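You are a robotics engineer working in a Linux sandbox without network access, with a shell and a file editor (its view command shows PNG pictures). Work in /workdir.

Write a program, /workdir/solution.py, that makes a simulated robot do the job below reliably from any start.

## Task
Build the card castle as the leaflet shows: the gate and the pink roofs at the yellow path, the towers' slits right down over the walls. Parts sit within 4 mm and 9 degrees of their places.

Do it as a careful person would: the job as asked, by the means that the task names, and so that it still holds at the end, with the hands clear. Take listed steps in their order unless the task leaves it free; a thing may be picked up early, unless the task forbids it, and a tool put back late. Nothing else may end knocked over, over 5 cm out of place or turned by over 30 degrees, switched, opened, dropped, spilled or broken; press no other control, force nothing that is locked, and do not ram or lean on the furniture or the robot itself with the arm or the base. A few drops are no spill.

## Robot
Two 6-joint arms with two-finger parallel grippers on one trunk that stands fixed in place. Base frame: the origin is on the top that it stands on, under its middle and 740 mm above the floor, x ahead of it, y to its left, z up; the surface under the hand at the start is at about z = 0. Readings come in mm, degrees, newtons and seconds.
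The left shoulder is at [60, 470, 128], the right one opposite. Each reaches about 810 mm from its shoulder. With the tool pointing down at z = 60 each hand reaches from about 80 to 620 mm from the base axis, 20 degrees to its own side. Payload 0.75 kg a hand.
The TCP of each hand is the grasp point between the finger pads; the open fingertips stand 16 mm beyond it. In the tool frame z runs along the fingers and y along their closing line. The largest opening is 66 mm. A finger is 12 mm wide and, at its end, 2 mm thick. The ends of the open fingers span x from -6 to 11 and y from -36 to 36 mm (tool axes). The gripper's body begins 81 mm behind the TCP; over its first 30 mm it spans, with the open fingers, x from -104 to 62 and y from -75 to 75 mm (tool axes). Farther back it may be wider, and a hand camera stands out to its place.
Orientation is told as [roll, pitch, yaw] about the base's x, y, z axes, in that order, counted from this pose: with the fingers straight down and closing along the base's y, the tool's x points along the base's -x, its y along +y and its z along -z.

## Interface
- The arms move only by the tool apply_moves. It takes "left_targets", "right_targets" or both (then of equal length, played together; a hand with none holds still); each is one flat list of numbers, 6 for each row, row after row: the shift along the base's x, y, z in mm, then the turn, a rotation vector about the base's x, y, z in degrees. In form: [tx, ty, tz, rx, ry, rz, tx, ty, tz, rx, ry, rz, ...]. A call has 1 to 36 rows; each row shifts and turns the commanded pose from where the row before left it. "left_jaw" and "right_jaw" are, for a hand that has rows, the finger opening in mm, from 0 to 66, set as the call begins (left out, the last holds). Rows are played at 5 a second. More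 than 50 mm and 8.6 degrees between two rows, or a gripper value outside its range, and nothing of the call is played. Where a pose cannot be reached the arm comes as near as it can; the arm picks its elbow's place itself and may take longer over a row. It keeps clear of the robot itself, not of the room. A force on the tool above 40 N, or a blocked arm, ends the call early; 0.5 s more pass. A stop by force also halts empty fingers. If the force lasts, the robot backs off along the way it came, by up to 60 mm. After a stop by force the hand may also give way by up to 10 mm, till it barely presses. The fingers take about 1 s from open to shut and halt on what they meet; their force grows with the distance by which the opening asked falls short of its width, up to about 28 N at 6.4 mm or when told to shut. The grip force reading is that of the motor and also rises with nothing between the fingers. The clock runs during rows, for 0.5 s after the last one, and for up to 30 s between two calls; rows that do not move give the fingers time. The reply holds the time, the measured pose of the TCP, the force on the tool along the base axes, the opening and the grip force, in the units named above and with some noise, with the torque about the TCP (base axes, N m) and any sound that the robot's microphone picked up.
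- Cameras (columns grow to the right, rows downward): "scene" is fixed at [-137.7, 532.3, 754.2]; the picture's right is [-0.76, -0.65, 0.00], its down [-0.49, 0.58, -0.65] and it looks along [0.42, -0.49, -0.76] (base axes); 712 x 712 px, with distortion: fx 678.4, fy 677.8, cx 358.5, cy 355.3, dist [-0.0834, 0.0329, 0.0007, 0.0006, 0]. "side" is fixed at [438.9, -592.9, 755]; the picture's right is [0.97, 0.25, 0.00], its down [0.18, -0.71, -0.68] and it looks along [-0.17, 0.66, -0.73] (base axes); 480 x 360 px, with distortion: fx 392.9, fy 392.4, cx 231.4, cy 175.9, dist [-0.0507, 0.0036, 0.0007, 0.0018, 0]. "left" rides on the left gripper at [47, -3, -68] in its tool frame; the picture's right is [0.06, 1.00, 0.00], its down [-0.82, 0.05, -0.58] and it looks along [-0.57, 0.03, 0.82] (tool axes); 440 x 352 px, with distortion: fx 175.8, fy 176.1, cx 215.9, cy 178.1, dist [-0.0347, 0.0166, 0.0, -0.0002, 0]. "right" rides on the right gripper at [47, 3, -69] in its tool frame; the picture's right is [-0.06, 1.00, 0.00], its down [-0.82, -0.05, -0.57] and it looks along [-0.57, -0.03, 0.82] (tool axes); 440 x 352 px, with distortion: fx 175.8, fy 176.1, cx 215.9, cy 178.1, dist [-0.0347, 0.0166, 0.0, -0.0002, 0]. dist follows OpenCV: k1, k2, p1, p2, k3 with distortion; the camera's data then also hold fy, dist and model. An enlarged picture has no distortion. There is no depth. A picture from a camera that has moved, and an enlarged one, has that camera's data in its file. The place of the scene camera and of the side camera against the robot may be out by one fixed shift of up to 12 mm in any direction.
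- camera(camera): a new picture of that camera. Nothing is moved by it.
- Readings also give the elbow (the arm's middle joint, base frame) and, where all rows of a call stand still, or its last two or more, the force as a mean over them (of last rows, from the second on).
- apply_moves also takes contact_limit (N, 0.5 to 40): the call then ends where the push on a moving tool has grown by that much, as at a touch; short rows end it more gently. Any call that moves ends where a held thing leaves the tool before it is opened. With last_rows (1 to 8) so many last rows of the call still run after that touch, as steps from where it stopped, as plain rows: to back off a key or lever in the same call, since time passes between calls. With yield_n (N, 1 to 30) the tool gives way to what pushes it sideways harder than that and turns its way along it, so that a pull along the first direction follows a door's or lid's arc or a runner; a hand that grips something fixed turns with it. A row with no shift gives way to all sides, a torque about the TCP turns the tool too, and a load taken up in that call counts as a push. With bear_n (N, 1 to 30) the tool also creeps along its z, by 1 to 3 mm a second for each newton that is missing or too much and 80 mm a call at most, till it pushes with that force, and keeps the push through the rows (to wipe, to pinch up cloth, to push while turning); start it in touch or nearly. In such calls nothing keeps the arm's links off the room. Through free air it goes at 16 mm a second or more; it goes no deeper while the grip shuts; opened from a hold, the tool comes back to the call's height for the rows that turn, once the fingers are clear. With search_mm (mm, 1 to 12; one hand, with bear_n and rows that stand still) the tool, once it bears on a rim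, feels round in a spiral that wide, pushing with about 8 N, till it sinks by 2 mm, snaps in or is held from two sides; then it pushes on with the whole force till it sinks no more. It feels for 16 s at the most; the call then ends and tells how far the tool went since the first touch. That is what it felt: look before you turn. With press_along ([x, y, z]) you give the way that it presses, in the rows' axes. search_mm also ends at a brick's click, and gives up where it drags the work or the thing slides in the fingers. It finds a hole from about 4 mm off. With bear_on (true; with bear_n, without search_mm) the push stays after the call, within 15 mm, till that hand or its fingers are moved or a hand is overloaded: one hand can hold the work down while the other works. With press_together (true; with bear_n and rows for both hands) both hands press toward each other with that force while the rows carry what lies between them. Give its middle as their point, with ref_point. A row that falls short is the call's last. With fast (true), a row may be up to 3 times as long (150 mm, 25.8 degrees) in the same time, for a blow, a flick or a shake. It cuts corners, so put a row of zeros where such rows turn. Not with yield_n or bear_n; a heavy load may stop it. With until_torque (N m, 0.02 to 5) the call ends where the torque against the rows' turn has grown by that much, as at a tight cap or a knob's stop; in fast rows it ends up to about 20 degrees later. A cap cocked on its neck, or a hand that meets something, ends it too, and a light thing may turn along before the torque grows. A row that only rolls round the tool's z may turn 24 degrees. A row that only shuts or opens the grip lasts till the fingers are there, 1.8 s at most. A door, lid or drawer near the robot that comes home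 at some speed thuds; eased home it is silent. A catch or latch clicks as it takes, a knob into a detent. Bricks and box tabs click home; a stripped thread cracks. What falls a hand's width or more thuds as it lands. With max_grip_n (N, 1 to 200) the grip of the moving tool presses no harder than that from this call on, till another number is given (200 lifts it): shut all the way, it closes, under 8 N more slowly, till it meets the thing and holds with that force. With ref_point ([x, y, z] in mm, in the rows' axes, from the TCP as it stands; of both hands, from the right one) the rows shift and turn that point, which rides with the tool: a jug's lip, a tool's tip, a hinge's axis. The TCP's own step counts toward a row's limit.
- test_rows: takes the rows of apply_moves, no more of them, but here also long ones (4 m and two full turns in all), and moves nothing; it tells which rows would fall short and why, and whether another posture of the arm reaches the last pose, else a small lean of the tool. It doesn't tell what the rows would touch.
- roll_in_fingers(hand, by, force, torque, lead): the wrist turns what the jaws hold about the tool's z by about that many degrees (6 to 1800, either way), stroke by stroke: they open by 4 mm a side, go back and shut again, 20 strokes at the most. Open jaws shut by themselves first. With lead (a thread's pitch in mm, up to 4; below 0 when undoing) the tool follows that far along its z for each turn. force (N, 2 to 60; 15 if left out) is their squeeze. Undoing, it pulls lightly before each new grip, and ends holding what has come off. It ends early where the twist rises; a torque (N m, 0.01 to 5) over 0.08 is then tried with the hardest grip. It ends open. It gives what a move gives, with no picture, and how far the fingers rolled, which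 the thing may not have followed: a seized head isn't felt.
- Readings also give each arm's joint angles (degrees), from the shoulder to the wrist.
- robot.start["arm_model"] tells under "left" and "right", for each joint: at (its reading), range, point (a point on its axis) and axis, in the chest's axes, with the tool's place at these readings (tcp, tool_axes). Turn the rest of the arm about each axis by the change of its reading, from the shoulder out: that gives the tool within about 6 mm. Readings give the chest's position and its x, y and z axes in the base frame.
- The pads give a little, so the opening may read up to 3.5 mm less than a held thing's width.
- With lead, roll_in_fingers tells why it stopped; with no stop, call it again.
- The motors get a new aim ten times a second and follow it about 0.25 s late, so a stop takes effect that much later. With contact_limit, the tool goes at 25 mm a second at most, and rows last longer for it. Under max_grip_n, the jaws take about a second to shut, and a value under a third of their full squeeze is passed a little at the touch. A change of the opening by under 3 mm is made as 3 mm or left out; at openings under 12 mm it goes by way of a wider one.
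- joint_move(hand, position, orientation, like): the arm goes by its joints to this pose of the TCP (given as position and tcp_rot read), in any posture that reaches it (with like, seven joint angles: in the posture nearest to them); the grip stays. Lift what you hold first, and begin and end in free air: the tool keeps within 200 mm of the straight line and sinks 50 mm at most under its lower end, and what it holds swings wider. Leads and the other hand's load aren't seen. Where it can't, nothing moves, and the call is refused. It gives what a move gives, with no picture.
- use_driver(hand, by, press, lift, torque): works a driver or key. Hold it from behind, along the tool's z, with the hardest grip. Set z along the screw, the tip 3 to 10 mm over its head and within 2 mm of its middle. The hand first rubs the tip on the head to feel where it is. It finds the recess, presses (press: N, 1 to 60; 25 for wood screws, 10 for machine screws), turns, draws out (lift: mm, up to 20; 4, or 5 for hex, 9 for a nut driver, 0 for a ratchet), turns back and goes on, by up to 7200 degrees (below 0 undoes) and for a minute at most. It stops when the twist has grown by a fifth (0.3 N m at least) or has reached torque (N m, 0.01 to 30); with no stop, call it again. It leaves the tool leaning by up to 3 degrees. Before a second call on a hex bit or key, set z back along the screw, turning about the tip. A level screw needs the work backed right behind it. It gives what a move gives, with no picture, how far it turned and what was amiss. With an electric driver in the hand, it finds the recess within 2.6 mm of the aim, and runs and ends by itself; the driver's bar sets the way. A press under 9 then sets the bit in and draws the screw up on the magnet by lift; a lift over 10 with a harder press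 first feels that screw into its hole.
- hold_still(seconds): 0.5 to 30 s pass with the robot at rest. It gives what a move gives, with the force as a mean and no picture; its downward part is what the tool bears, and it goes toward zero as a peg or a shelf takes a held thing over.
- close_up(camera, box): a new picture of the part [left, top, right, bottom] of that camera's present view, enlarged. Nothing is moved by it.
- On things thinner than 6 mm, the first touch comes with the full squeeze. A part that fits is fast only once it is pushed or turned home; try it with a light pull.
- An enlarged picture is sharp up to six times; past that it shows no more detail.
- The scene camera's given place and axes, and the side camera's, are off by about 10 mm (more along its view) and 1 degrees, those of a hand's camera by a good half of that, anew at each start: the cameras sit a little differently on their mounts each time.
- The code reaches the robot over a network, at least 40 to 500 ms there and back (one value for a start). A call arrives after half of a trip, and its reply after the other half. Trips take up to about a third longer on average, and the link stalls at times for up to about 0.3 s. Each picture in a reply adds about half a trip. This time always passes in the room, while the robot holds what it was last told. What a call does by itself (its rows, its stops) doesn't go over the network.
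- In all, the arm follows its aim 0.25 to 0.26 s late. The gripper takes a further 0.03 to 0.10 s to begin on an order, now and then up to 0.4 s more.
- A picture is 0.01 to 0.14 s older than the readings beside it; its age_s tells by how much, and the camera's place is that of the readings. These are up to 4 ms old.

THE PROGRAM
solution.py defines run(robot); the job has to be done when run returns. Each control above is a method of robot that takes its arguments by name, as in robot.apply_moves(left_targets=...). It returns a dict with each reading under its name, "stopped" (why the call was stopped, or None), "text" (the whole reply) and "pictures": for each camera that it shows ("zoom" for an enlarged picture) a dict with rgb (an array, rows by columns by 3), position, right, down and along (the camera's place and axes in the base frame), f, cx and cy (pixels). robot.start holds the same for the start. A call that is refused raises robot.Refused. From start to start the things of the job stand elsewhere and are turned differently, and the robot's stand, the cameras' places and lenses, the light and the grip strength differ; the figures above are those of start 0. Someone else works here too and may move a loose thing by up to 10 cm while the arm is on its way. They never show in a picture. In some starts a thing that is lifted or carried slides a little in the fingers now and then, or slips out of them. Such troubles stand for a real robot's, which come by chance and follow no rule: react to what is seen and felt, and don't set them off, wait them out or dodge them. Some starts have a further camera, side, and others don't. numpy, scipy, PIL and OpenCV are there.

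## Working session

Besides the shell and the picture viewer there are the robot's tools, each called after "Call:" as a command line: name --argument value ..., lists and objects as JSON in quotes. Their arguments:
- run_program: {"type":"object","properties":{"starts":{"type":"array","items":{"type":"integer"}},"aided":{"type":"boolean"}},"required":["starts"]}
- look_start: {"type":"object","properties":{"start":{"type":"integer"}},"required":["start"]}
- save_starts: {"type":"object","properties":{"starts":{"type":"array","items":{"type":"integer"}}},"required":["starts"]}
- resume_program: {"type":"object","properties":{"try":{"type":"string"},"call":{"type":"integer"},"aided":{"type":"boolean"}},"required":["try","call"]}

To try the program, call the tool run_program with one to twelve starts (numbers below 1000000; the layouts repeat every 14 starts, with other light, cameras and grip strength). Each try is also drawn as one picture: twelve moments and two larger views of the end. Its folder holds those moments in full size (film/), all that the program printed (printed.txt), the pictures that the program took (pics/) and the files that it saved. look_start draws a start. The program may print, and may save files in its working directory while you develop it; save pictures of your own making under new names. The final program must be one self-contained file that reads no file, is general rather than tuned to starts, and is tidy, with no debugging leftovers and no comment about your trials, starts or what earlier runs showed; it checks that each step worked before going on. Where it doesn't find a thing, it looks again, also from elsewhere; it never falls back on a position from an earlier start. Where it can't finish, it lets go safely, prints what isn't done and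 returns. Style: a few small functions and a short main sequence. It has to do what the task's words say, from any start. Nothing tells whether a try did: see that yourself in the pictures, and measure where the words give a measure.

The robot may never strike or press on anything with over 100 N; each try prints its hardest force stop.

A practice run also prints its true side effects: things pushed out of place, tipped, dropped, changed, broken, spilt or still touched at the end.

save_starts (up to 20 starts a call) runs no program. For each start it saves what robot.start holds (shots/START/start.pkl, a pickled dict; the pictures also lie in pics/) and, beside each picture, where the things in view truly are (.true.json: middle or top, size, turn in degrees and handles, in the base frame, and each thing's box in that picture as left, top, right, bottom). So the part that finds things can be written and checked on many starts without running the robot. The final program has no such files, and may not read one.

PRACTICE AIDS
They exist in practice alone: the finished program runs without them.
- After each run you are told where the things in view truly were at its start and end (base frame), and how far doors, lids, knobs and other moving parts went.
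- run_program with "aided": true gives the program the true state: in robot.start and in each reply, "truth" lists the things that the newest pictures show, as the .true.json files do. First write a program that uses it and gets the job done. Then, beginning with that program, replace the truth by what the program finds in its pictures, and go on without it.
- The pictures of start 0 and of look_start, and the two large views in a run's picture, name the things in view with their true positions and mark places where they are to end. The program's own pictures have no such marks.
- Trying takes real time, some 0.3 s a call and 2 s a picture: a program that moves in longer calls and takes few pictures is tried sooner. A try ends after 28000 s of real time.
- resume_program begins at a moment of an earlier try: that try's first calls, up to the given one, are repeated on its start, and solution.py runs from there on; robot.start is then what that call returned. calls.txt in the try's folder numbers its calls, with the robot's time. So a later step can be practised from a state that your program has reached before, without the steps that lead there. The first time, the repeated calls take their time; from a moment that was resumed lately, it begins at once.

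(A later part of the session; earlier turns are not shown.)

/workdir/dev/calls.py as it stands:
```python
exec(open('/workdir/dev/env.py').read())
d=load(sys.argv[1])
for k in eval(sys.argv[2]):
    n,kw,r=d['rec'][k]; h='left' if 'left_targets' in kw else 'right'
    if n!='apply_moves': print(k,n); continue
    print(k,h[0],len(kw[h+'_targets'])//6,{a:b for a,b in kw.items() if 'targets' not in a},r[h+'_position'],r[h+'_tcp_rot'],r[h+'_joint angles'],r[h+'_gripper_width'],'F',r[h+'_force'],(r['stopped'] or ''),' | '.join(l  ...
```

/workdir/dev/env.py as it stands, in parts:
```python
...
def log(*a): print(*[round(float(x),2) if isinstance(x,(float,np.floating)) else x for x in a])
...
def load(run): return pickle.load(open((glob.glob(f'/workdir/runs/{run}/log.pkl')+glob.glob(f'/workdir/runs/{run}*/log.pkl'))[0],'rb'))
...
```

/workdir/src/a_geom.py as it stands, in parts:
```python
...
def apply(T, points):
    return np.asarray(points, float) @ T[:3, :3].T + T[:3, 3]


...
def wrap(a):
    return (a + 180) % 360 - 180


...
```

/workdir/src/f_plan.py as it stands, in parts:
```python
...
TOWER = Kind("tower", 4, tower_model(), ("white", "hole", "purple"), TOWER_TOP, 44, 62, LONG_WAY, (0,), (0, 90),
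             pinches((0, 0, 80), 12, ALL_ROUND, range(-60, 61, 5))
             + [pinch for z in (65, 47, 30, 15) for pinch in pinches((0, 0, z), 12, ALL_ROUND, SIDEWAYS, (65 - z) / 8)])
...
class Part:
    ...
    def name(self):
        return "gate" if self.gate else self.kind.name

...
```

View /workdir/runs/028_start2/film.png

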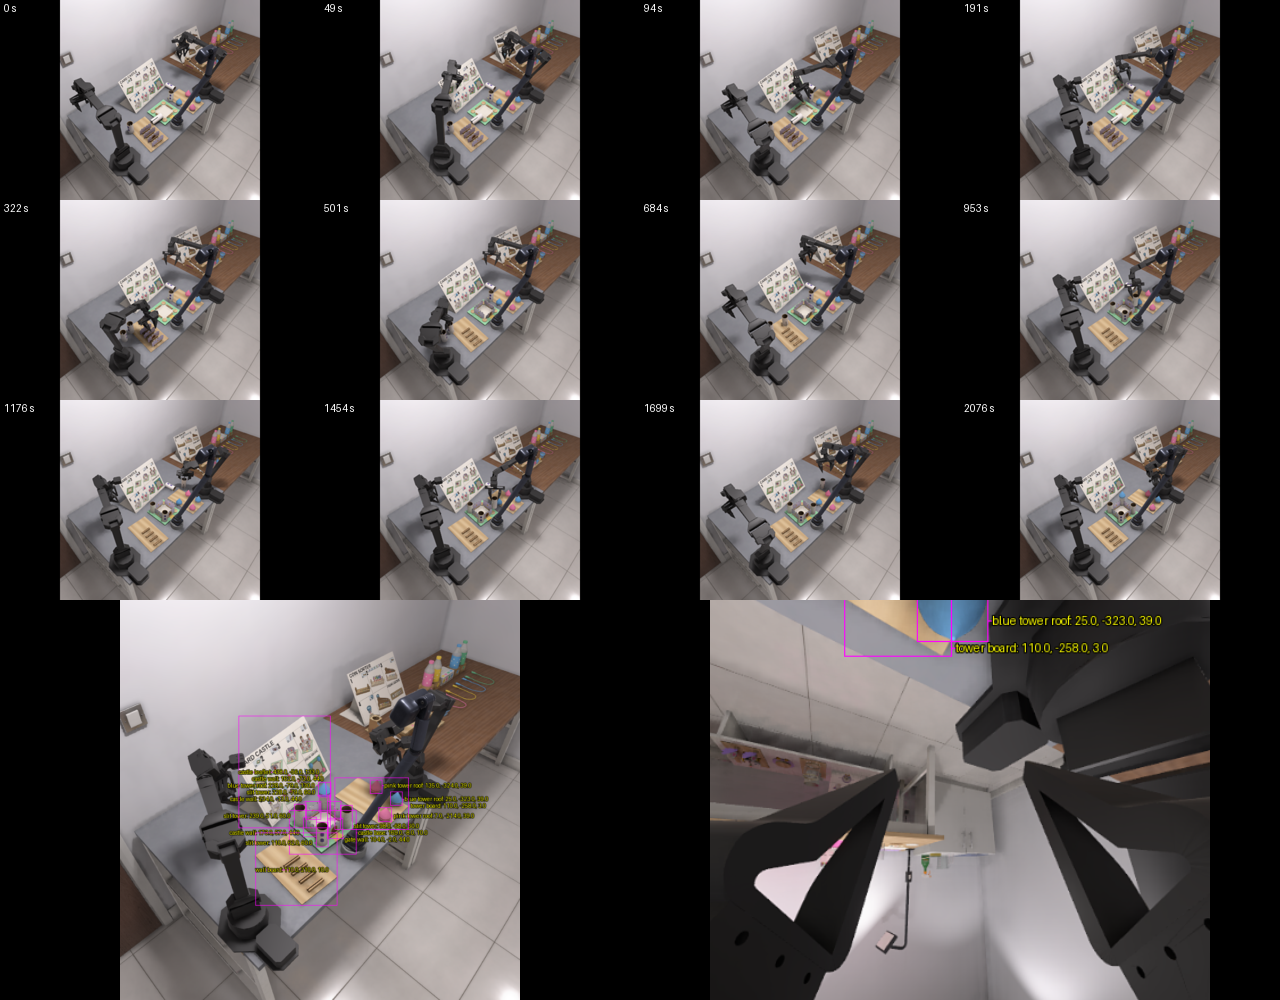

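```bash
cd /workdir; awk '$1>=451 && $1<=552' runs/028_start2/log.txt | grep -E "insert|offset|refit tower|slits|gripped" | cut -c1-120 | head -70; python3 dev/calls.py 028_start2 "[1285,1344,1403]" | cut -c1-900
```

```text
  455 refit tower [-0.26  0.22 -0.06 -0.17  0.17 -0.79] 0.96 [247, 244, 42] #118
  458 refit tower [-0.24  0.37  0.77  0.11  0.13 -0.3 ] 0.96 [248, 244, 29] #119
  460 gripped 42.7 6.0 [ 0.44 -1.04  2.05 -0.32 -0.06 -0.25]
  462 refit tower [-0.28  1.1  -0.35 -0.14 -0.14 -1.21] 0.85 [193] #120
  462 slits 137.82 57.01 0 1 0
  462 refit tower [ 0.03 -0.    0.04  0.02 -0.02 -0.19] 0.86 [203] #121
  466 refit tower [-0.11  0.07  0.09 -0.1   0.03  0.07] 0.86 [198] #122
  466 slits 137.82 56.79 0 1 0
  466 refit tower [ 0.02 -0.   -0.03  0.01  0.   -0.02] 0.85 [195] #123
  467 offset [ 7.65 -8.07  0.  ]
  470 refit tower [-0.02  0.01  0.02  0.    0.01  0.  ] 0.87 [202] #128
  470   insert 68 [-1.26 -0.06  0.82  0.16  0.14  0.28] 42.7
  471 refit tower [-0.01  0.02  0.    0.01  0.02  0.06] 0.88 [204] #130
  471   insert 62 [-1.12 -1.66 -2.08  0.03  0.09 -0.3 ] 42.7
  473 refit tower [-0.23  0.51 -0.02  0.38  0.18 -0.04] 0.89 [203] #132
  473   insert 57 [-0.02 -0.89  0.11 -0.14 -0.26 -0.02] 42.7
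  474 refit tower [-0.33  0.75 -0.01  0.55  0.29  0.12] 0.87 [193] #134
  474   insert 53 [ 0.53  0.07  2.33 -0.33 -0.34 -0.12] 42.7
  475 refit tower [-0.33  0.76 -0.01  0.56  0.29  0.12] 0.89 [199] #136
  475   insert 50 [-0.03 -0.25  0.66 -0.46 -0.27 -0.2 ] 42.7
  476 refit tower [-0.38  0.76 -0.02  0.59  0.37  0.  ] 0.85 [193] #138
  476   insert 47 [-0.   -0.83  1.16 -0.47 -0.28  0.01] 42.7
  477 refit tower [-1.38 -0.5   2.56  0.4   1.58  0.06] 0.74 [150] #140
  478   insert 42 [ 1.53  2.56 -1.54  0.1  -1.56 -0.23] 42.7
  479 refit tower [-1.93 -3.7   1.54 -0.32  1.97 -0.78] 0.37 [75] #142
  479   insert 36 [-0.07  2.24 -0.59  0.52 -0.02 -0.02] 42.9
  481 refit tower [-1.65 -4.41  4.21 -1.82  1.84 -2.11] 0.54 [105] #143
  481 slits 137.82 56.79 0 1 0
  481 refit tower [-0.78  0.8   3.25 -1.2   0.05 -1.6 ] 0.8 [167] #144
  483 refit tower [-0.1   0.09  0.67 -0.24 -0.17 -0.44] 0.85 [195] #145
  483 slits 137.82 56.79 0 1 0
  483 refit tower [-0.01  0.    0.01 -0.    0.   -0.03] 0.86 [197] #146
  484 offset [ 7.65 -7.08  0.  ]
  486 refit tower [ 0.01  0.04  0.04 -0.   -0.01 -0.11] 0.86 [201] #151
  486   insert 68 [-0.48 -0.47  0.61 -0.15 -0.07 -0.12] 42.9
  487 refit tower [-0.6   1.22  0.06  0.97  0.5   0.2 ] 0.86 [200] #153
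  487   insert 62 [-1.06  0.28 -0.99 -0.5  -0.22 -0.38] 42.7
  489 refit tower [ 0.67  0.48  0.97 -0.47 -0.85  0.35] 0.33 [76] #155
  489   insert 57 [-2.42  1.73 -1.88  0.29  0.42  0.24] 42.4
  491 refit tower [ 0.59  0.88  0.97  0.19 -0.76  0.44] 0.31 [69] #156
  504 refit tower [-3.88 11.89  2.12  9.93  3.11  0.94] 0.89 [5, 17, 18] #157
  504 slits 137.82 55.04 0 1 0
  504 refit tower [ 0.04  0.    0.02  0.   -0.06  0.1 ] 0.89 [201] #158
  508 refit tower [-0.01 -0.02  0.08 -0.03  0.02  0.08] 0.86 [205] #159
  508 slits 137.82 53.2 0 1 0
  508 refit tower [ 0.   -0.01 -0.02  0.01  0.03  0.06] 0.86 [203] #160
  509 offset [ 7.66 -7.07  0.  ]
  511 refit tower [-0.01  0.02  0.   -0.01 -0.01 -0.03] 0.85 [206] #165
  511   insert 68 [-0.6   0.19  1.55  0.07  0.11 -0.1 ] 42.4
  512 refit tower [-0.    0.02  0.03 -0.02 -0.01  0.  ] 0.84 [202] #167
  512   insert 62 [-0.17  0.24  1.63  0.13  0.08  0.09] 42.4
  513 refit tower [ 0.    0.01  0.04 -0.02 -0.04 -0.05] 0.84 [200] #169
  513   insert 57 [-1.24 -0.74  1.49 -0.08  0.16 -0.45] 42.4
  515 refit tower [-0.26  0.5   0.07  0.36  0.18 -0.02] 0.85 [197] #171
  515   insert 53 [ 0.07  0.04 -0.65 -0.14 -0.16  0.07] 42.4
  516 refit tower [-1.41  1.9   0.35  2.42  1.54  0.43] 0.71 [154] #173
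  516   insert 50 [-0.68 -1.02 -1.88 -2.01 -1.08 -0.09] 42.4
  518 refit tower [-1.58  0.84 -0.25 -0.86  0.65 -0.06] 0.36 [86] #175
  518   insert 47 [-3.41  0.11 -1.72  0.21  0.36 -0.18] 42.4
  521 refit tower [-1.58  2.81  0.8   2.44  1.37 -0.06] 0.89 [197] #176
  521 slits 137.82 50.67 0 1 0
  521 refit tower [-0.06  0.06  0.03 -0.    0.03 -0.18] 0.88 [202] #177
  523 refit tower [ 0.07 -0.04 -0.02  0.06 -0.04 -0.03] 0.87 [201] #178
  523 slits 137.82 48.2 0 1 0
  523 refit tower [-0.01  0.   -0.02  0.02  0.02  0.01] 0.88 [202] #179
  524 offset [ 7.65 -6.9   0.  ]
  525 refit tower [ 0.01 -0.01  0.04 -0.07  0.02  0.25] 0.85 [199] #184
  525   insert 68 [-0.19  0.13  1.26  0.06  0.08 -0.38] 42.4
  527 refit tower [ 0.   -0.02  0.09 -0.11 -0.01  0.16] 0.85 [197] #186
  527   insert 62 [-0.09 -0.13  1.1   0.04  0.07 -0.04] 42.4
1285 r 21 {'right_jaw': 66.0} [33.3, -326.7, 104.6] [4.0, -34.0, -151.2] [72.9, -17.5, 0.0, 140.2, 19.8, 86.0, -143.7] 65.9 F [0.8, 0.3, 2.1]  right hand out of reach, approached as far as the arm can: row 21 (row 21: the arm would meet the robot's body; short by 13.0 mm and 0.0 degrees)
1344 r 11 {'right_jaw': 66.0} [35.5, -328.2, 106.0] [6.2, -35.5, -155.8] [71.0, -16.9, 0.0, 140.2, 20.3, 87.2, -141.8] 65.9 F [0.2, 0.9, 1.3]  right hand out of reach, approached as far as the arm can: row 11 (row 11: the arm would meet the robot's body; short by 20.0 mm and 0.0 degrees)
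1403 r 11 {'right_jaw': 66.0} [37.6, -326.8, 102.2] [6.3, -35.5, -150.1] [73.2, -14.7, 0.0, 139.0, 18.4, 87.2, -145.0] 65.9 F [0.4, 1.0, 2.4]  right hand out of reach, approached as far as the arm can: row 11 (row 11: the arm would meet the robot's body; short by 19.0 mm and 0.0 degrees)
```

```bash
cd /workdir; cat dev/shots.py; python3 dev/shots.py 028_start2 "[127,138,140,142,153,155,173,175]" 1.0; awk '$1>=451 && $1<=552' runs/028_start2/log.txt | grep -E "refit wall|refit gate|base" | cut -c1-120 | head -12; grep -E "built" runs/028_start2/log.txt | sed -n 7,10p | cut -c1-170
```

```text
exec(open('/workdir/dev/env.py').read())
def sol(n): return globals()[n] if n in('BASE','RACK') else globals()[n].solids
def shot_view(s):
    v=View(s['pic'],s['pose'],s['cast']); v.hand=[(finger_model(s['opening'],.8),s['hand'])]; return v
if __name__=='__main__' and sys.argv[0].endswith('shots.py'):
    d=load(sys.argv[1]); S=d['shots']
    sel=range(len(S)) if len(sys.argv)<3 else eval(sys.argv[2])
    sc=float(sys.argv[3]) if len(sys.argv)>3 else 1.2
    ims=[]
    for k in sel:
        s=S[k]; v=shot_view(s)
        im=draw(v,s['pic']['rgb'],[(sol(n),T) for n,T in s['items']],sc,[(sol(n),T) for n,T in s['others']]); cv2.putText(im,f"{k}",(5,15),0,.5,(255,255,0),1); ims.append(im)
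    PL.grid(ims,int(sys.argv[4]) if len(sys.argv)>4 else 3,'/tmp/a.png')
  466 base [-1.91  0.84 -1.71  0.07 -0.04 -0.42] 0.87 172 #124
  467 refit wall [ 0.18  0.01  0.03 -0.03  0.06  0.17] 1.0 [11] #125
  467 refit wall [ 0.23  0.03  0.04 -0.18 -0.03 -0.03] 0.94 [74] #126
  470 base [-0.25  0.55  0.55  0.01 -0.04  0.15] 0.89 141 #127
  471 base [ 0.08 -0.4  -0.09  0.06 -0.04 -0.01] 0.89 141 #129
  472 base [-0.06  0.23 -0.32  0.06 -0.01  0.05] 0.85 132 #131
  474 base [ 0.27 -0.25  0.03  0.06 -0.03  0.06] 0.93 140 #133
  475 base [-0.28  0.19 -0.1   0.04 -0.01  0.01] 0.86 132 #135
  476 base [ 0.1   0.28  0.2   0.04 -0.02  0.01] 0.85 128 #137
  477 base [-0.11 -0.29  0.11  0.05 -0.01  0.02] 0.86 131 #139
  479 base [ 0.08  0.12  0.09  0.04 -0.    0.04] 0.88 143 #141
  484 base [-0.35 -0.55 -0.58  0.03 -0.01 -0.12] 0.94 211 #147
  449    built wall 3 [-0.79  0.1   0.35  0.08  9.32  0.11] ([160.0, 31.0, 44.0], 0.0, 9)
  449    built wall 2 [-0.06  0.94 -0.08  9.72  0.11 -0.15] ([221.0, -29.0, 44.0], -90.0, 9)
  450    built wall 1 [ 1.11 -0.63 -0.34  0.29 -8.25 -0.13] ([160.0, -91.0, 44.0], 0.0, 9)
  450    built gate 0 [-0.05  0.45 -0.08  9.49  0.16 -0.13] ([91.0, -29.0, 44.0], -90.0, 9)
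```

View /tmp/a.png

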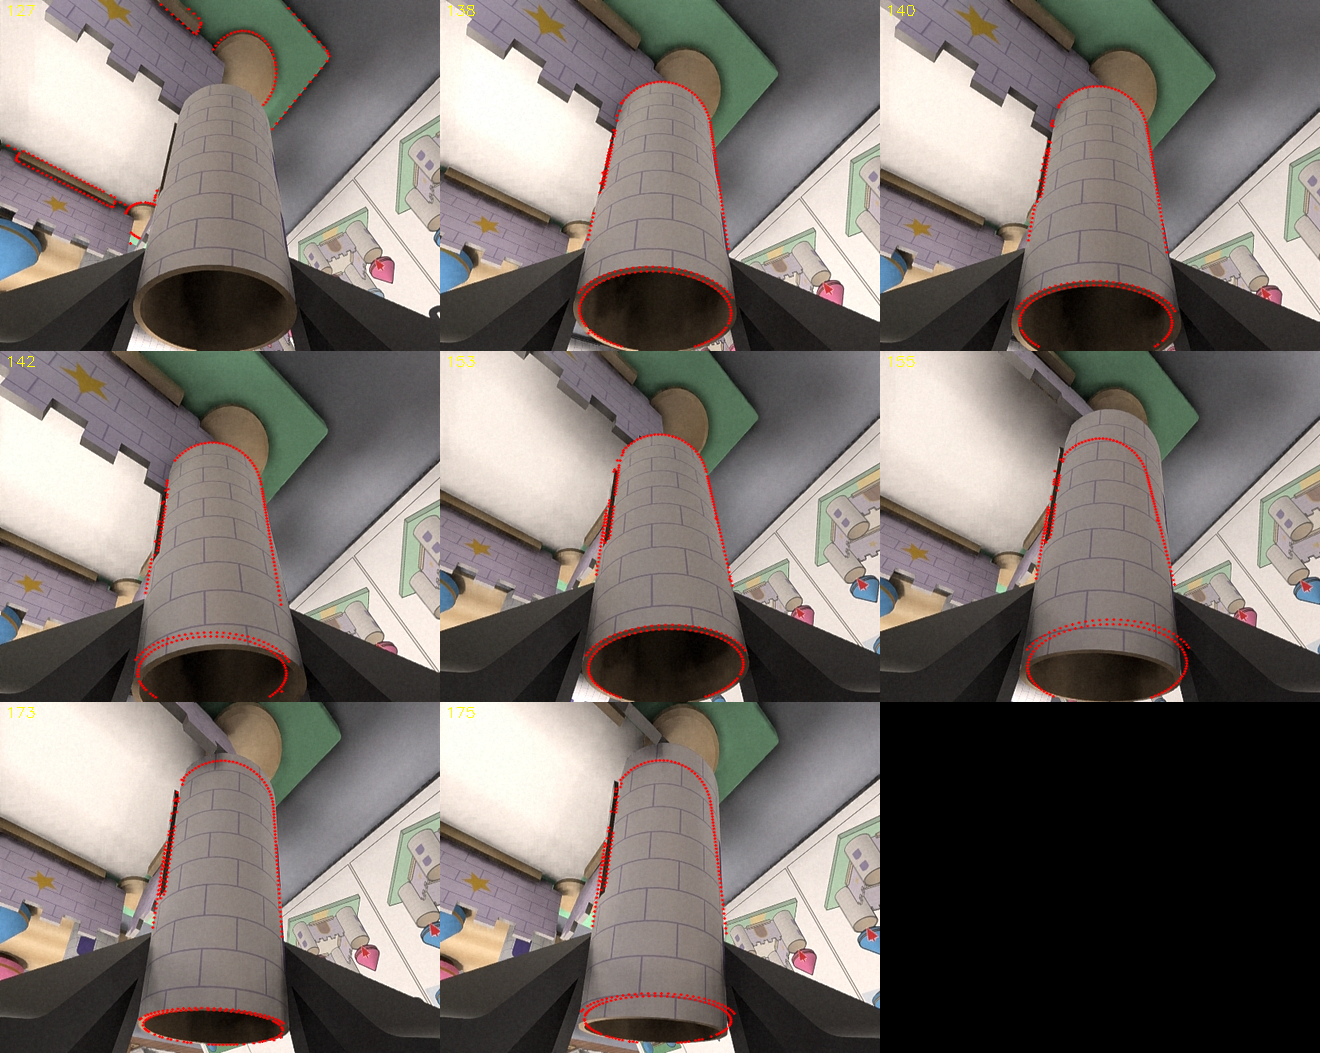

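```bash
cd /workdir; cat > dev/tr.py <<'E'
exec(open('/workdir/dev/env.py').read())
d=load(sys.argv[1]); S=d['shots']
near=np.array(eval(sys.argv[3]))
for k in eval(sys.argv[2]):
    s=S[k]; T=[t for t in s['truth'] if np.linalg.norm(np.subtract(t['centre'][:2],near))<80 and 'board' not in t['name'] and 'base' not in t['name']]
    print(k,s['items'][0][0],' | '.join(f"{t['name'].split()[-1][:4]} {t['centre']} y{t['yaw']:.0f} t{t['tilt']}" for t in sorted(T,key=lambda t:(t['name'],round(t['centre'][1]/40)))))
E
python3 dev/tr.py 028_start2 "[123,128,130,132,134,136,138,140,142,143,145,151,153,155,156,165,167,169,171,173,175]" "[225,35]"; python3 -c "
import pickle;d=pickle.load(open('runs/028_start2/log.pkl','rb'));print(d['shots'][128]['truth'][0])"
```

```text
123 TOWER wall [221.0, -29.0, 44.0] y-90 t9 | wall [160.0, 31.0, 44.0] y0 t9 | towe [218.0, 28.0, 137.0] y-178 t0
128 TOWER wall [221.0, -29.0, 44.0] y-90 t9 | wall [160.0, 31.0, 44.0] y0 t9 | towe [218.0, 28.0, 127.0] y-178 t1
130 TOWER wall [221.0, -29.0, 44.0] y-90 t9 | wall [160.0, 31.0, 44.0] y0 t9 | towe [218.0, 30.0, 124.0] y-178 t0
132 TOWER wall [221.0, -29.0, 44.0] y-90 t8 | wall [160.0, 31.0, 44.0] y0 t8 | towe [217.0, 29.0, 117.0] y-178 t0
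134 TOWER wall [221.0, -31.0, 44.0] y-90 t8 | wall [160.0, 31.0, 44.0] y0 t8 | towe [216.0, 27.0, 111.0] y-178 t0
136 TOWER wall [221.0, -31.0, 44.0] y-90 t8 | wall [160.0, 31.0, 44.0] y0 t8 | towe [217.0, 28.0, 109.0] y-178 t0
138 TOWER wall [221.0, -31.0, 44.0] y-90 t8 | wall [160.0, 31.0, 44.0] y0 t8 | towe [217.0, 28.0, 106.0] y-178 t0
140 TOWER wall [221.0, -31.0, 44.0] y-90 t7 | wall [161.0, 32.0, 44.0] y0 t7 | towe [219.0, 29.0, 106.0] y-180 t1
142 TOWER wall [222.0, -30.0, 44.0] y-90 t6 | wall [162.0, 33.0, 46.0] y0 t5 | towe [221.0, 31.0, 105.0] y178 t4
143 TOWER wall [221.0, -29.0, 44.0] y-90 t9 | wall [161.0, 35.0, 44.0] y0 t0 | towe [223.0, 36.0, 142.0] y178 t3
145 TOWER wall [221.0, -29.0, 44.0] y-90 t9 | wall [161.0, 35.0, 44.0] y0 t0 | towe [218.0, 29.0, 142.0] y-179 t1
151 TOWER wall [221.0, -29.0, 44.0] y-90 t9 | wall [161.0, 35.0, 44.0] y0 t0 | towe [217.0, 27.0, 128.0] y-178 t0
153 TOWER wall [221.0, -29.0, 44.0] y-90 t9 | wall [161.0, 35.0, 45.0] y0 t1 | towe [218.0, 27.0, 124.0] y-178 t1
155 TOWER wall [221.0, -29.0, 44.0] y-90 t9 | wall [160.0, 39.0, 44.0] y0 t9 | towe [218.0, 29.0, 121.0] y-177 t9
156 TOWER wall [221.0, -29.0, 44.0] y-90 t9 | wall [160.0, 39.0, 44.0] y0 t9 | towe [216.0, 32.0, 135.0] y-177 t11
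165 TOWER wall [221.0, -29.0, 44.0] y-90 t9 | wall [160.0, 39.0, 44.0] y0 t9 | towe [217.0, 27.0, 127.0] y-178 t1
167 TOWER wall [221.0, -29.0, 44.0] y-90 t9 | wall [160.0, 39.0, 44.0] y0 t9 | towe [217.0, 27.0, 121.0] y-178 t1
169 TOWER wall [222.0, -29.0, 44.0] y-90 t6 | wall [160.0, 39.0, 44.0] y0 t9 | towe [218.0, 28.0, 116.0] y-178 t1
171 TOWER wall [221.0, -30.0, 44.0] y-90 t7 | wall [160.0, 40.0, 44.0] y0 t10 | towe [217.0, 27.0, 114.0] y-178 t0
173 TOWER wall [221.0, -30.0, 44.0] y-90 t8 | wall [160.0, 42.0, 43.0] y0 t14 | towe [218.0, 28.0, 112.0] y-179 t3
175 TOWER wall [221.0, -30.0, 44.0] y-90 t9 | wall [160.0, 44.0, 43.0] y0 t18 | towe [218.0, 30.0, 110.0] y-179 t7
{'name': 'castle base', 'centre': [160.0, -30.0, 10.0], 'size': [200.0, 200.0, 20.0], 'yaw': -90.0, 'tilt': 0, 'foot_top_z': [0.0, 20.0]}
```

```bash
cd /workdir; awk '$1>=754 && $1<=1010' runs/028_start2/log.txt | grep -E "insert|offset|gripped|==|!!|base " | awk '!/ base / || ($3+0)^2>4 || ($4+0)^2>4 || ($5+0)^2>6' | cut -c1-90 | awk '{printf "%s\n",$0}' | sed 's/  */ /g' | head -90
```

```text
 754 == move tower [ 216. -171. 56.] 5 [102. -95. 15.] right 0.03 -25.0 608
 763 gripped 42.9 4.5 [-0.18 0.49 2.44 0.11 -0.01 -0.44]
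 771 offset [-6.59 -1.74 0. ]
 775 insert 68 [ 0.93 0.5 -0.63 -0.11 0.08 -0.27] 42.9
 777 insert 62 [-0.13 -1. -1.97 -0.33 0.27 -0.19] 42.9
 778 insert 57 [ 1.59 0.79 -0.13 0.01 -0.05 -0.13] 42.9
 780 insert 53 [ 1.86 0.79 -0.85 0.01 -0.18 0.19] 42.9
 783 insert 50 [-4.02 1.31 0.04 0.97 3.2 -0.42] 42.9
 784 insert 47 [-4.06 2.37 0.05 1.11 3.22 -0.36] 42.9
 786 insert 42 [-3.63 0.95 -1.71 1.01 3.37 -1.12] 42.9
 787 insert 36 [-3.58 1.21 0.66 0.65 4.56 -1.95] 42.9
 794 offset [-6.57 -0.27 0. ]
 796 insert 68 [ 1.81 0.83 0.22 0.48 -0.07 0.01] 42.9
 797 insert 62 [ 1.71 0.64 -0.11 0.33 0.02 -0.4 ] 42.9
 799 insert 57 [ 1.25 0.06 0.5 0.34 0.01 -0.37] 42.9
 800 insert 53 [ 0.94 3.51 -0.17 2.94 1.43 -0.88] 42.9
 802 insert 50 [ 4.54 0.37 -2.04 2.29 0.91 0.52] 42.4
 803 insert 47 [ 4.81 -0.11 0.45 0.1 0.1 -0.06] 42.9
 824 offset [-6.58 -1.36 0. ]
 825 insert 68 [ 1.42 -0.23 1.59 0.17 0.23 -0.14] 42.7
 826 insert 62 [ 0.86 -1.28 2.27 0.03 -0.01 0.13] 42.7
 828 insert 57 [ 0.89 -1.42 -0.07 -0.07 -0.05 0.25] 42.7
 829 insert 53 [ 1.1 -1.36 -0.26 0.21 0.32 0.65] 42.7
 830 insert 50 [ 1.7 0.75 -1.68 1.69 2.04 1.67] 42.7
 832 insert 47 [ 5.59 -1.72 0.09 0.04 -0.04 -0.55] 43.2
 838 offset [-6.57 -0.8 0. ]
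 840 insert 68 [ 1.39 -0.2 -0.07 0.48 0.13 0.25] 42.7
 841 insert 62 [ 1.13 -0.55 -1.96 -0.02 0.26 0.19] 42.7
 843 insert 57 [-0.01 -0.71 -1.23 0.12 0.22 0.12] 42.7
 844 insert 53 [-0.17 -1.97 -2.24 -0.96 1.07 0.3 ] 42.7
 846 insert 50 [-0.42 1.71 -2.71 1.33 3.03 0.85] 42.7
 847 insert 47 [ 4.7 0.02 0.26 0.43 -0.39 -0.15] 42.9
 860 offset [-6.57 -0.8 0. ]
 862 insert 68 [0.45 0.43 0.14 0.29 0.23 0.18] 42.7
 863 insert 62 [-1.08 -0.52 -2.38 0.2 0.49 0.02] 42.7
 865 insert 57 [ 2.65 1.24 0.29 0.22 0.05 -0.08] 42.7
 866 insert 53 [ 1.5 0.57 -1.61 0.71 1.39 0.08] 42.7
 868 insert 50 [ 2.4 -0.05 -3.86 1.21 1.04 1.31] 42.9
 869 insert 50 [ 2.35 2.47 1.63 0.3 -0.95 1.97] 43.2
 870 insert 47 [ 3.51 -0.32 -1.4 -0.08 0.1 -0.34] 43.2
 873 !! TROUBLE the tower doesn't go in 728
 897 base [ 3.01 -0.46 1.65 -0.82 0.72 0.24] 0.79 228 #468
 897 base [-3.09 2.88 -2.62 0.41 -0.54 -0.12] 0.71 234 #470
 936 == move tower [ 246. -392. 51.] 5 [100. -94. 12.] right 0.09 -25.0 799
 943 gripped 42.9 7.0 [ 0.13 -0.41 1.04 -0.03 0.07 -0.18]
 950 offset [ 8.5 -0.7 0. ]
 952 insert 68 [ 1.49 0.93 0.92 0.11 -0. -0.44] 42.9
 953 insert 62 [1.46 0.48 2.47 0.07 0.12 0.14] 42.9
 954 insert 57 [1.46 0.21 1.48 0.09 0.11 0.47] 42.9
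 955 insert 53 [1.56 0.87 1.59 0.18 0.07 0.43] 42.9
 956 insert 50 [1.7 1.01 1.37 0.17 0.09 0.52] 42.9
 957 insert 47 [1.47 0.46 0.97 0.09 0.13 0.56] 42.9
 958 insert 42 [1.23 3.62 0.71 0.49 0.37 0.56] 42.9
 961 insert 36 [ 0.92 6.78 -3.48 1.66 1.58 -0.87] 43.2
 962 insert 36 [ 1.07 6.24 -3.49 2.42 1.25 -0.97] 43.2
 963 insert 36 [ 1.11 6.01 -3.91 2.78 0.51 -0.82] 43.2
 969 offset [ 8.61 -0.46 0. ]
 970 insert 68 [ 1.65 1.06 0.68 0.09 -0.03 0.34] 43.2
 971 insert 62 [2.04 1.55 1.68 0.13 0.08 0.26] 43.2
 972 insert 57 [1.77 0.92 0.71 0.15 0.11 1.28] 43.2
 973 insert 53 [1.7 0.69 1.17 0.11 0.15 1.56] 43.2
 974 insert 50 [1.91 1.15 0.64 0.15 0.12 1.49] 43.2
 975 insert 47 [1.89 1.05 1.27 0.21 0.13 1.59] 43.2
 977 insert 42 [ 2.72 3.55 1.91 0.62 -0.08 1.86] 43.2
 978 base [ 1.31 3.78 -0.1 -0.01 -0. -1.03] 0.88 97 #536
 978 insert 36 [ 2.45 6.45 -3.24 0.56 0.45 1.39] 43.2
 980 base [ 0.89 3.01 -0.09 0. 0.01 -0.61] 0.91 98 #538
 980 insert 36 [ 3.59 5.49 0.83 0.49 -0.15 -0.88] 43.2
 985 offset [ 8.54 -0.43 0. ]
 988 insert 68 [ 1.03 0.6 0.32 0.07 0.13 -0.11] 43.5
 989 insert 62 [ 0.92 1.35 0.02 0.25 0.17 -0.01] 43.5
 990 insert 57 [ 0.84 0.91 0.41 0.2 0.18 -0.03] 43.5
 991 insert 53 [ 3.74 1.67 1.58 0.09 -0.33 -0.19] 43.5
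 992 insert 50 [ 2.41 -0.18 -0.23 -0.24 -0.04 -0.12] 43.5
 993 insert 47 [ 0.98 0.48 1.31 -0.17 0.21 -0.61] 43.5
 994 insert 42 [-0.12 3.51 0.71 0.61 2.9 0.78] 43.5
 996 insert 36 [-0.45 6.53 -2.52 1.1 3.79 1.2 ] 43.2
 998 base [ 3.31 -0.28 -0.41 -0.03 -0.01 -0.61] 0.28 34 #563
 998 insert 27 [ 3.7 -1.07 0.57 0.1 -0.33 -0.2 ] 43.2
 1008 !! TROUBLE the tower sits badly in the fingers 892
```

```bash
cd /workdir; cat > dev/ins.py <<'E'
# insertion trace with truth: run t0 t1
exec(open('/workdir/dev/env.py').read())
import re
run=sys.argv[1]; d=load(run); S=d['shots']; t0,t1=float(sys.argv[2]),float(sys.argv[3])
L=open(glob.glob(f'/workdir/runs/{run}*/log.txt')[0]).read().split('\n'); last=None
for l in L:
    if not l.strip() or not l.split()[0].isdigit() or not t0<=int(l.split()[0])<=t1: continue
    if '#' in l and 'refit' in l: last=int(re.findall(r'#(\d+)',l)[0]); sh=re.findall(r'\] ([\d.]+) \[',l)[0]
    if 'offset' in l or '==' in l or '!!' in l: print(re.sub(' +',' ',l)[:90])
    if 'insert' in l:
        s=S[last]; P=s['items'][0][1]; kind=globals()[s['items'][0][0]]; mid=apply(P,kind.top/2*Z)
        T=[t for t in s['truth'] if 'board' not in t['name'] and 'base' not in t['name']]
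        b=[t for t in s['truth'] if t['name']=='castle base']
        me=min([t for t in T if t['name'].split()[-1]==kind.name.split()[-1]],key=lambda t:np.linalg.norm(t['centre']-mid))
        oth=sorted([t for t in T if t is not me and np.linalg.norm(np.subtract(t['centre'],me['centre'])[:2])<(85 if kind is TOWER else 20)],key=lambda t:abs(wrap(2*t['yaw'])))
        f=lambda t:"%d,%d,%d y%d t%d"%(*t['centre'],t['yaw'],t['tilt'])
        print(re.sub(' +',' ',l)[1:].replace('insert ','')[:62],'#%d'%last,sh,'|',f(me),'|',' | '.join(map(f,oth)))
E
python3 dev/ins.py 028_start2 771 805; python3 dev/ins.py 028_start2 950 965
```

```text
 771 offset [-6.59 -1.74 0. ]
775 68 [ 0.93 0.5 -0.63 -0.11 0.08 -0.27] 42.9 #369 0.9 | 95,-88,131 y1 t1 | 160,-92,44 y0 t9 | 95,-30,44 y-91 t0
777 62 [-0.13 -1. -1.97 -0.33 0.27 -0.19] 42.9 #371 0.92 | 96,-87,126 y1 t1 | 160,-92,44 y0 t9 | 95,-30,44 y-91 t0
778 57 [ 1.59 0.79 -0.13 0.01 -0.05 -0.13] 42.9 #373 0.91 | 94,-89,119 y1 t1 | 160,-92,44 y0 t9 | 95,-30,44 y-91 t0
780 53 [ 1.86 0.79 -0.85 0.01 -0.18 0.19] 42.9 #375 0.92 | 94,-89,116 y0 t1 | 160,-92,44 y0 t9 | 95,-30,44 y-91 t1
783 50 [-4.02 1.31 0.04 0.97 3.2 -0.42] 42.9 #377 0.92 | 97,-89,112 y1 t3 | 160,-92,44 y0 t9 | 96,-30,44 y-90 t2
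784 47 [-4.06 2.37 0.05 1.11 3.22 -0.36] 42.9 #379 0.94 | 97,-90,109 y1 t3 | 160,-92,44 y0 t8 | 96,-30,44 y-90 t2
786 42 [-3.63 0.95 -1.71 1.01 3.37 -1.12] 42.9 #381 0.91 | 97,-91,105 y2 t3 | 160,-93,44 y0 t6 | 97,-30,44 y-90 t2
787 36 [-3.58 1.21 0.66 0.65 4.56 -1.95] 42.9 #383 0.9 | 96,-95,97 y2 t4 | 160,-95,44 y0 t3 | 97,-30,44 y-90 t3
 794 offset [-6.57 -0.27 0. ]
796 68 [ 1.81 0.83 0.22 0.48 -0.07 0.01] 42.9 #392 0.85 | 95,-88,129 y1 t1 | 160,-96,44 y0 t0 | 96,-32,44 y-90 t1
797 62 [ 1.71 0.64 -0.11 0.33 0.02 -0.4 ] 42.9 #394 0.87 | 95,-89,123 y1 t1 | 160,-96,44 y0 t0 | 96,-32,44 y-90 t1
799 57 [ 1.25 0.06 0.5 0.34 0.01 -0.37] 42.9 #396 0.88 | 96,-88,117 y1 t1 | 160,-96,44 y0 t0 | 96,-32,44 y-90 t0
800 53 [ 0.94 3.51 -0.17 2.94 1.43 -0.88] 42.9 #398 0.9 | 95,-90,114 y2 t3 | 160,-98,44 y0 t3 | 95,-32,44 y-90 t0
802 50 [ 4.54 0.37 -2.04 2.29 0.91 0.52] 42.4 #400 0.61 | 94,-90,113 y1 t5 | 161,-99,44 y0 t5 | 96,-31,44 y-90 t0
803 47 [ 4.81 -0.11 0.45 0.1 0.1 -0.06] 42.9 #402 0.36 | 94,-92,110 y1 t10 | 161,-102,43 y0 t13 | 96,-31,44 y-90 t1
 950 offset [ 8.5 -0.7 0. ]
952 68 [ 1.49 0.93 0.92 0.11 -0. -0.44] 42.9 #496 0.77 | 94,-104,127 y0 t1 | 161,-100,44 y0 t9 | 96,-30,44 y-90 t0
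953 62 [1.46 0.48 2.47 0.07 0.12 0.14] 42.9 #498 0.78 | 94,-104,119 y0 t1 | 161,-100,44 y0 t9 | 96,-30,44 y-90 t0
954 57 [1.46 0.21 1.48 0.09 0.11 0.47] 42.9 #500 0.78 | 95,-104,116 y-1 t1 | 161,-100,44 y0 t9 | 96,-30,44 y-90 t0
955 53 [1.56 0.87 1.59 0.18 0.07 0.43] 42.9 #502 0.79 | 94,-104,111 y-1 t1 | 161,-100,44 y0 t9 | 96,-30,44 y-90 t0
956 50 [1.7 1.01 1.37 0.17 0.09 0.52] 42.9 #504 0.79 | 94,-104,109 y-1 t1 | 161,-101,44 y0 t10 | 96,-30,44 y-90 t0
957 47 [1.47 0.46 0.97 0.09 0.13 0.56] 42.9 #506 0.83 | 94,-104,106 y-1 t1 | 161,-101,44 y0 t11 | 96,-30,44 y-90 t0
958 42 [1.23 3.62 0.71 0.49 0.37 0.56] 42.9 #508 0.88 | 94,-103,101 y-1 t1 | 161,-100,44 y0 t10 | 96,-29,44 y-90 t0
961 36 [ 0.92 6.78 -3.48 1.66 1.58 -0.87] 43.2 #510 0.87 | 94,-99,100 y0 t2 | 161,-97,44 y-1 t9 | 96,-26,44 y-91 t1
962 36 [ 1.07 6.24 -3.49 2.42 1.25 -0.97] 43.2 #512 0.86 | 95,-96,100 y0 t3 | 161,-95,44 y-1 t8 | 97,-23,45 y-91 t1
963 36 [ 1.11 6.01 -3.91 2.78 0.51 -0.82] 43.2 #514 0.86 | 95,-93,100 y0 t3 | 161,-93,44 y-1 t8 | 97,-21,45 y-91 t2
```

```bash
cd /workdir; for s in 0 1 3 4 5 6 7; do echo "S$s"; python3 dev/ins.py 028_start$s 0 9999 > /tmp/ins$s.txt; awk '/==/{if(l)print "   ",n,l; l=""; n=0; k=$4; if(k=="tower"||k=="wall"||k=="gate")print $4,$(NF-7),$(NF-6)} /offset/{if(l)print "   ",n,l; l=""; n=0; if(k=="tower")print "  ",$0} /!!/{print} /#/{if(k=="tower"||k=="wall"||k=="gate"){l=$0;n++}}' /tmp/ins$s.txt | grep -v -E "^(tower|wall|gate)" | cut -c1-150 | sed 's/ #[0-9]* / /'; done | head -150
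```

```text
S0
    5 311 0 [ 0.05 -0.61 -0.21 -0.13 0.33 0.24] 32.8 0.85 | 151,-48,44 y89 t0 | 
    5 347 0 [-0.15 -0.67 0.27 -0.88 0.04 -0.01] 32.4 0.87 | 216,-114,44 y179 t0 | 
    6 374 0 [ 0.37 -0.18 -0.98 -0.25 0.07 0.08] 32.4 0.99 | 281,-50,45 y89 t0 | 
    6 400 0 [ 0.63 -0.32 -0.14 0.25 -0.05 -0.03] 32.8 0.93 | 216,16,44 y0 t0 | 
    421 offset [7.98 8.14 0. ]
    14 443 0 [0.58 0.45 0.65 1.3 0.09 0.75] 42.9 0.97 | 282,17,60 y179 t1 | 216,16,44 y0 t1 | 281,-49,44 y90 t0
    464 offset [7.27 0.73 0. ]
    14 487 0 [ 0.08 -0.5 -0.88 0.13 -0.64 -0.06] 42.9 0.81 | 280,-115,61 y88 t0 | 215,-114,44 y179 t0 | 281,-49,44 y89 t0
    512 offset [-1.28 -7.66 0. ]
    14 540 0 [-0.14 -0.17 0.19 -0.15 0.15 0.24] 42.5 0.79 | 150,-114,60 y-2 t1 | 215,-114,44 y180 t0 | 151,-48,44 y89 t1
    611 offset [0.57 1.5 0. ]
    14 636 0 [ 0.29 -0.06 -0.17 0.27 -0.15 -0.28] 42.5 0.91 | 152,17,60 y-90 t0 | 216,16,44 y-1 t0 | 151,-48,44 y89 t0
S1
    6 331 0 [-0.18 -1.06 -0.18 -0.25 0.19 0.36] 32.6 0.76 | 145,-1,44 y-92 t0 | 
    5 359 0 [ 0.82 -0.49 -0.1 -1.39 -0.13 0.48] 32.6 0.78 | 212,60,44 y-2 t1 | 
 372 !! TROUBLE stopped in row 7 (left hand): the held thing left the tool; the commanded 
    5 443 0 [-0.37 0.14 -0.17 -0.23 0.12 -0.16] 32.6 0.8 | 209,-70,44 y-2 t1 | 
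    5 469 0 [-0.77 -0.44 0.16 -0.05 0.7 0.06] 32.6 0.88 | 276,-6,44 y-92 t0 | 
    494 offset [ 0.29 -7.52 0. ]
    14 519 0 [-0.11 -0.17 -0.31 -0.1 -0.21 0.29] 42.6 0.81 | 277,59,60 y178 t0 | 213,61,44 y-2 t0 | 275,-5,44 y-91 t0
    548 offset [0.65 0.56 0. ]
    17 584 0 [-0.18 1.06 -2.76 0.29 -0.34 0.29] 42.2 0.62 | 149,62,64 y-88 t2 | 213,61,44 y-2 t0 | 147,-3,44 y-92 t3
 611 !! TROUBLE the castle isn't where it was 481
    715 offset [8. 0.79 0. ]
    14 743 0 [-0.87 1.23 0.16 0.03 0.09 -0.74] 42.6 0.75 | 273,-71,60 y88 t0 | 208,-69,44 y-1 t0 | 275,-5,44 y-92 t0
    846 offset [ 1.64 -0.82 0. ]
    14 867 0 [ 0.14 0.15 -0.35 -0.42 0.36 -0.66] 42.9 0.96 | 143,-67,60 y-1 t0 | 208,-69,44 y-1 t0 | 145,-3,44 y-92 t0
S3
    7 286 0 [-0.34 1. 0.43 0.05 0.01 -0.09] 32.4 0.76 | 136,-25,44 y-92 t1 | 
    5 327 5 [-0.61 4.14 -3.11 1.41 -0.12 -0.02] 32.6 0.97 | 204,35,52 y-2 t1 | 
    5 343 0 [-0.9 -0.26 -0.52 -1.64 0.14 -0.13] 32.6 0.93 | 204,38,44 y-2 t2 | 
    6 372 0 [-0.2 1.02 -0.33 0.02 -1.21 0.12] 32.4 0.92 | 267,-29,44 y88 t2 | 
    6 399 2 [-1.4 6.32 -5.95 3.36 -0.11 0.04] 32.8 0.98 | 200,-96,52 y-2 t3 | 
    5 423 0 [ 0.1 -0.21 -0.91 -0.72 0.14 0.1 ] 32.6 0.95 | 199,-92,45 y-2 t1 | 
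    444 offset [7.67 0.29 0. ]
    14 464 0 [-0.68 -0.64 0.45 -0.32 0.01 -0.17] 43.2 0.83 | 268,37,60 y178 t0 | 204,39,44 y-1 t0 | 266,-29,44 y88 t0
    485 offset [7.97 0.23 0. ]
    14 509 0 [ 0.26 -0.36 0.29 -0.13 -0.01 -0.26] 42.8 0.9 | 263,-94,60 y90 t1 | 199,-91,44 y-2 t0 | 266,-29,44 y88 t0
    532 offset [ 0.23 -0.63 0. ]
    14 562 0 [ 0.44 -0.01 -0.23 -0.77 0.16 0.73] 43.4 0.9 | 138,40,60 y-92 t1 | 204,38,44 y-1 t1 | 136,-24,44 y-92 t0
    586 offset [ 0.48 -0.68 0. ]
    14 614 0 [ 0.39 -0.61 0.61 -0.78 -0.04 0.28] 42.8 0.97 | 134,-90,60 y-2 t1 | 199,-92,44 y-1 t0 | 136,-24,44 y-91 t0
S4
 352 !! TROUBLE not all parts are seen 125
    5 428 0 [-0.03 0.16 -0.07 0.22 0.58 0.04] 32.5 0.68 | 117,38,44 y-89 t1 | 
    4 450 2 [ 0.48 7.26 -5.9 1.45 0.19 -0.03] 32.5 0.49 | 180,100,52 y1 t4 | 
    5 459 0 [ 1.1 -0.46 0.24 -1.82 0.06 -0.06] 32.5 0.86 | 180,104,44 y1 t1 | 
    5 482 0 [ 0.43 -0.3 -0.25 -0.03 0.96 -0.01] 32.5 0.93 | 246,41,44 y-89 t1 | 
    6 511 0 [ 0.24 0.02 -0.02 -0.65 -0.04 -0. ] 32.5 0.81 | 183,-26,44 y1 t1 | 
    536 offset [7.77 0.33 0. ]
    14 562 0 [ 0.51 0.49 0.32 0.22 0.5 -0.29] 42.8 0.82 | 246,106,60 y-179 t1 | 180,104,44 y2 t0 | 247,41,44 y-89 t0
    583 offset [1.51 0.58 0. ]
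    14 611 0 [ 0.55 -0.34 -0.34 0.19 -0.17 -0.28] 42.8 0.92 | 248,-25,61 y92 t0 | 182,-26,44 y1 t1 | 247,41,44 y-89 t0
    634 offset [ 0.67 -8.13 0. ]
    14 658 0 [-0.15 -0.48 -0.68 0.03 -1.02 -0.02] 42.4 0.99 | 120,-27,60 y2 t1 | 182,-26,44 y0 t0 | 117,38,44 y-89 t0
    684 offset [0.43 0.54 0. ]
    14 713 0 [ 0.41 -0.24 0.11 -0.1 0.08 -0.66] 42.9 0.79 | 116,103,60 y-87 t0 | 180,104,44 y0 t0 | 117,38,44 y-90 t0
S5
    5 330 0 [-0.39 1. 0.06 0.01 0.39 -0.06] 32.6 0.81 | 101,17,44 y-87 t1 | 
    5 361 0 [ 0.49 0.25 -0.05 -0.67 0.06 -0.15] 32.6 0.79 | 162,85,44 y3 t1 | 
    5 389 0 [-1.65 1.39 -1.1 0.34 0.83 0.12] 32.6 0.7 | 232,23,44 y-87 t1 | 
    6 420 2 [-0.82 3.32 -5.77 1.95 -0.11 -0.09] 32.6 0.91 | 170,-47,52 y3 t2 | 
    5 447 0 [ 0.73 -0.27 0.25 -0.46 -0.21 0.13] 32.6 0.9 | 169,-44,44 y3 t1 | 
    470 offset [0.01 0.78 0. ]
 489 !! TROUBLE out of reach 307
    599 offset [0.18 0.31 0. ]
    14 629 0 [0.36 0.7 1.38 0.28 0.04 0.36] 42.9 0.84 | 227,89,60 y-178 t1 | 162,86,44 y4 t0 | 231,25,44 y-86 t0
    656 offset [0.44 0.43 0. ]
    14 688 0 [ 0.68 0.12 -0.02 0.58 -0.38 0.04] 42.9 0.82 | 235,-40,61 y93 t1 | 169,-44,44 y3 t1 | 231,25,44 y-88 t0
 724 !! TROUBLE the tower has slipped 507
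    829 offset [ 0.94 -1.21 0. ]
    14 853 0 [ 0.32 -0.75 -0.22 0.14 0.08 -0.07] 42.9 0.85 | 105,-47,61 y4 t0 | 169,-44,44 y3 t0 | 101,17,44 y-87 t0
 909 !! TROUBLE the tower has slipped 671
 992 !! TROUBLE the castle isn't where it was 757
 1070 !! TROUBLE the castle isn't where it was 841
S6
    5 303 0 [-0.14 -0.28 0. 0.09 0.17 -0.13] 32.6 0.81 | 101,26,44 y-90 t0 | 
    5 337 5 [-0.8 2.37 -3.04 1.45 0.14 -0.26] 32.6 0.96 | 167,89,52 y0 t1 | 
    5 348 0 [ 0.16 0.18 -0.21 -0.49 0.11 -0.1 ] 32.6 0.89 | 167,90,44 y0 t1 | 
    5 376 0 [-0.14 -0.94 -0.44 0.03 0.98 0.09] 32.6 0.89 | 231,26,44 y-90 t1 | 
    6 404 0 [-0.02 0.22 -0.05 1.58 -0.3 0.4 ] 32.6 0.85 | 166,-39,44 y0 t1 | 
    427 offset [7.6 0.47 0. ]
    14 450 0 [ 0.43 -0.91 2.52 -0.44 0.47 -0.35] 43.2 0.91 | 230,-39,61 y90 t1 | 165,-39,44 y-1 t0 | 231,25,44 y-91 t0
    469 offset [-0.06 1.39 0. ]
    14 497 0 [ 0.71 -0.13 -0.7 0.33 -0.34 0.71] 42.6 0.93 | 231,91,63 y179 t0 | 165,91,44 y0 t0 | 231,24,44 y-90 t0
    520 offset [-0.8 -7.84 0. ]
    14 549 0 [ 1.13 -0.33 0.45 0.02 -0.22 -0.33] 42.6 0.78 | 101,-39,60 y1 t0 | 166,-39,44 y0 t0 | 101,26,44 y-91 t0
    574 offset [1.58 0.65 0. ]
    14 603 0 [-0.3 -0.64 -0.76 -0.3 0.17 0.35] 43.2 0.94 | 101,91,60 y-91 t0 | 166,91,44 y-1 t0 | 101,27,44 y-90 t0
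S7
    7 327 0 [-0.3 1.03 0.18 0.14 0.18 0.09] 32.4 0.82 | 256,16,44 y79 t0 | 
    5 351 0 [-0.81 -0.41 -0.33 -0.15 1.45 -0.02] 32.7 0.77 | 129,41,45 y79 t0 | 
    5 375 0 [-0.21 0.74 0.33 0.8 -0.08 0.01] 32.7 0.87 | 181,-35,44 y169 t0 | 
    7 404 2 [-1.07 -2.5 -5.57 -0.54 -0.13 0.1 ] 32.4 0.9 | 206,95,52 y-11 t0 | 
    5 432 0 [ 0.3 0.19 0.3 0.42 -0.25 0.05] 32.4 0.9 | 204,93,44 y-11 t1 | 
    454 offset [ 7.85 -0.55 0. ]
    15 477 0 [ 0.5 -0.21 1.91 -0.36 -0.49 -0.17] 42.9 0.84 | 245,-47,60 y79 t1 | 181,-36,44 y169 t0 | 256,17,44 y79 t0
    500 offset [7.49 0.14 0. ]
    9 514 42 [ 1.2 0.17 -3.85 0.82 0.26 -1.38] 42.9 0.84 | 140,111,106 y-98 t1 | 204,97,45 y-10 t8 | 128,40,44 y80 t0
    520 offset [7.64 0.14 0. ]
    14 545 0 [ 0.09 0.45 0.46 0.39 0.09 -0.13] 42.9 0.86 | 141,106,60 y-100 t1 | 204,93,44 y-11 t0 | 128,40,44 y79 t0
    571 offset [-1.33 -0.3 0. ]
    21 611 0 [-0.22 0.77 -3.87 0.09 -0.83 0.02] 42.6 0.69 | 270,80,63 y167 t2 | 204,93,44 y-10 t0 | 256,16,44 y79 t1
    620 offset [-1.06 -0.3 0. ]
    15 647 0 [ 0.4 -0.1 -0.64 0.66 0.65 0.12] 42.6 0.77 | 268,81,60 y168 t0 | 204,93,44 y-10 t0 | 256,16,44 y79 t0
 670 !! TROUBLE a tower isn't where it was 542
 1035 !! TROUBLE no tower can be taken 923
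 1071 !! TROUBLE no tower can be taken 974
```

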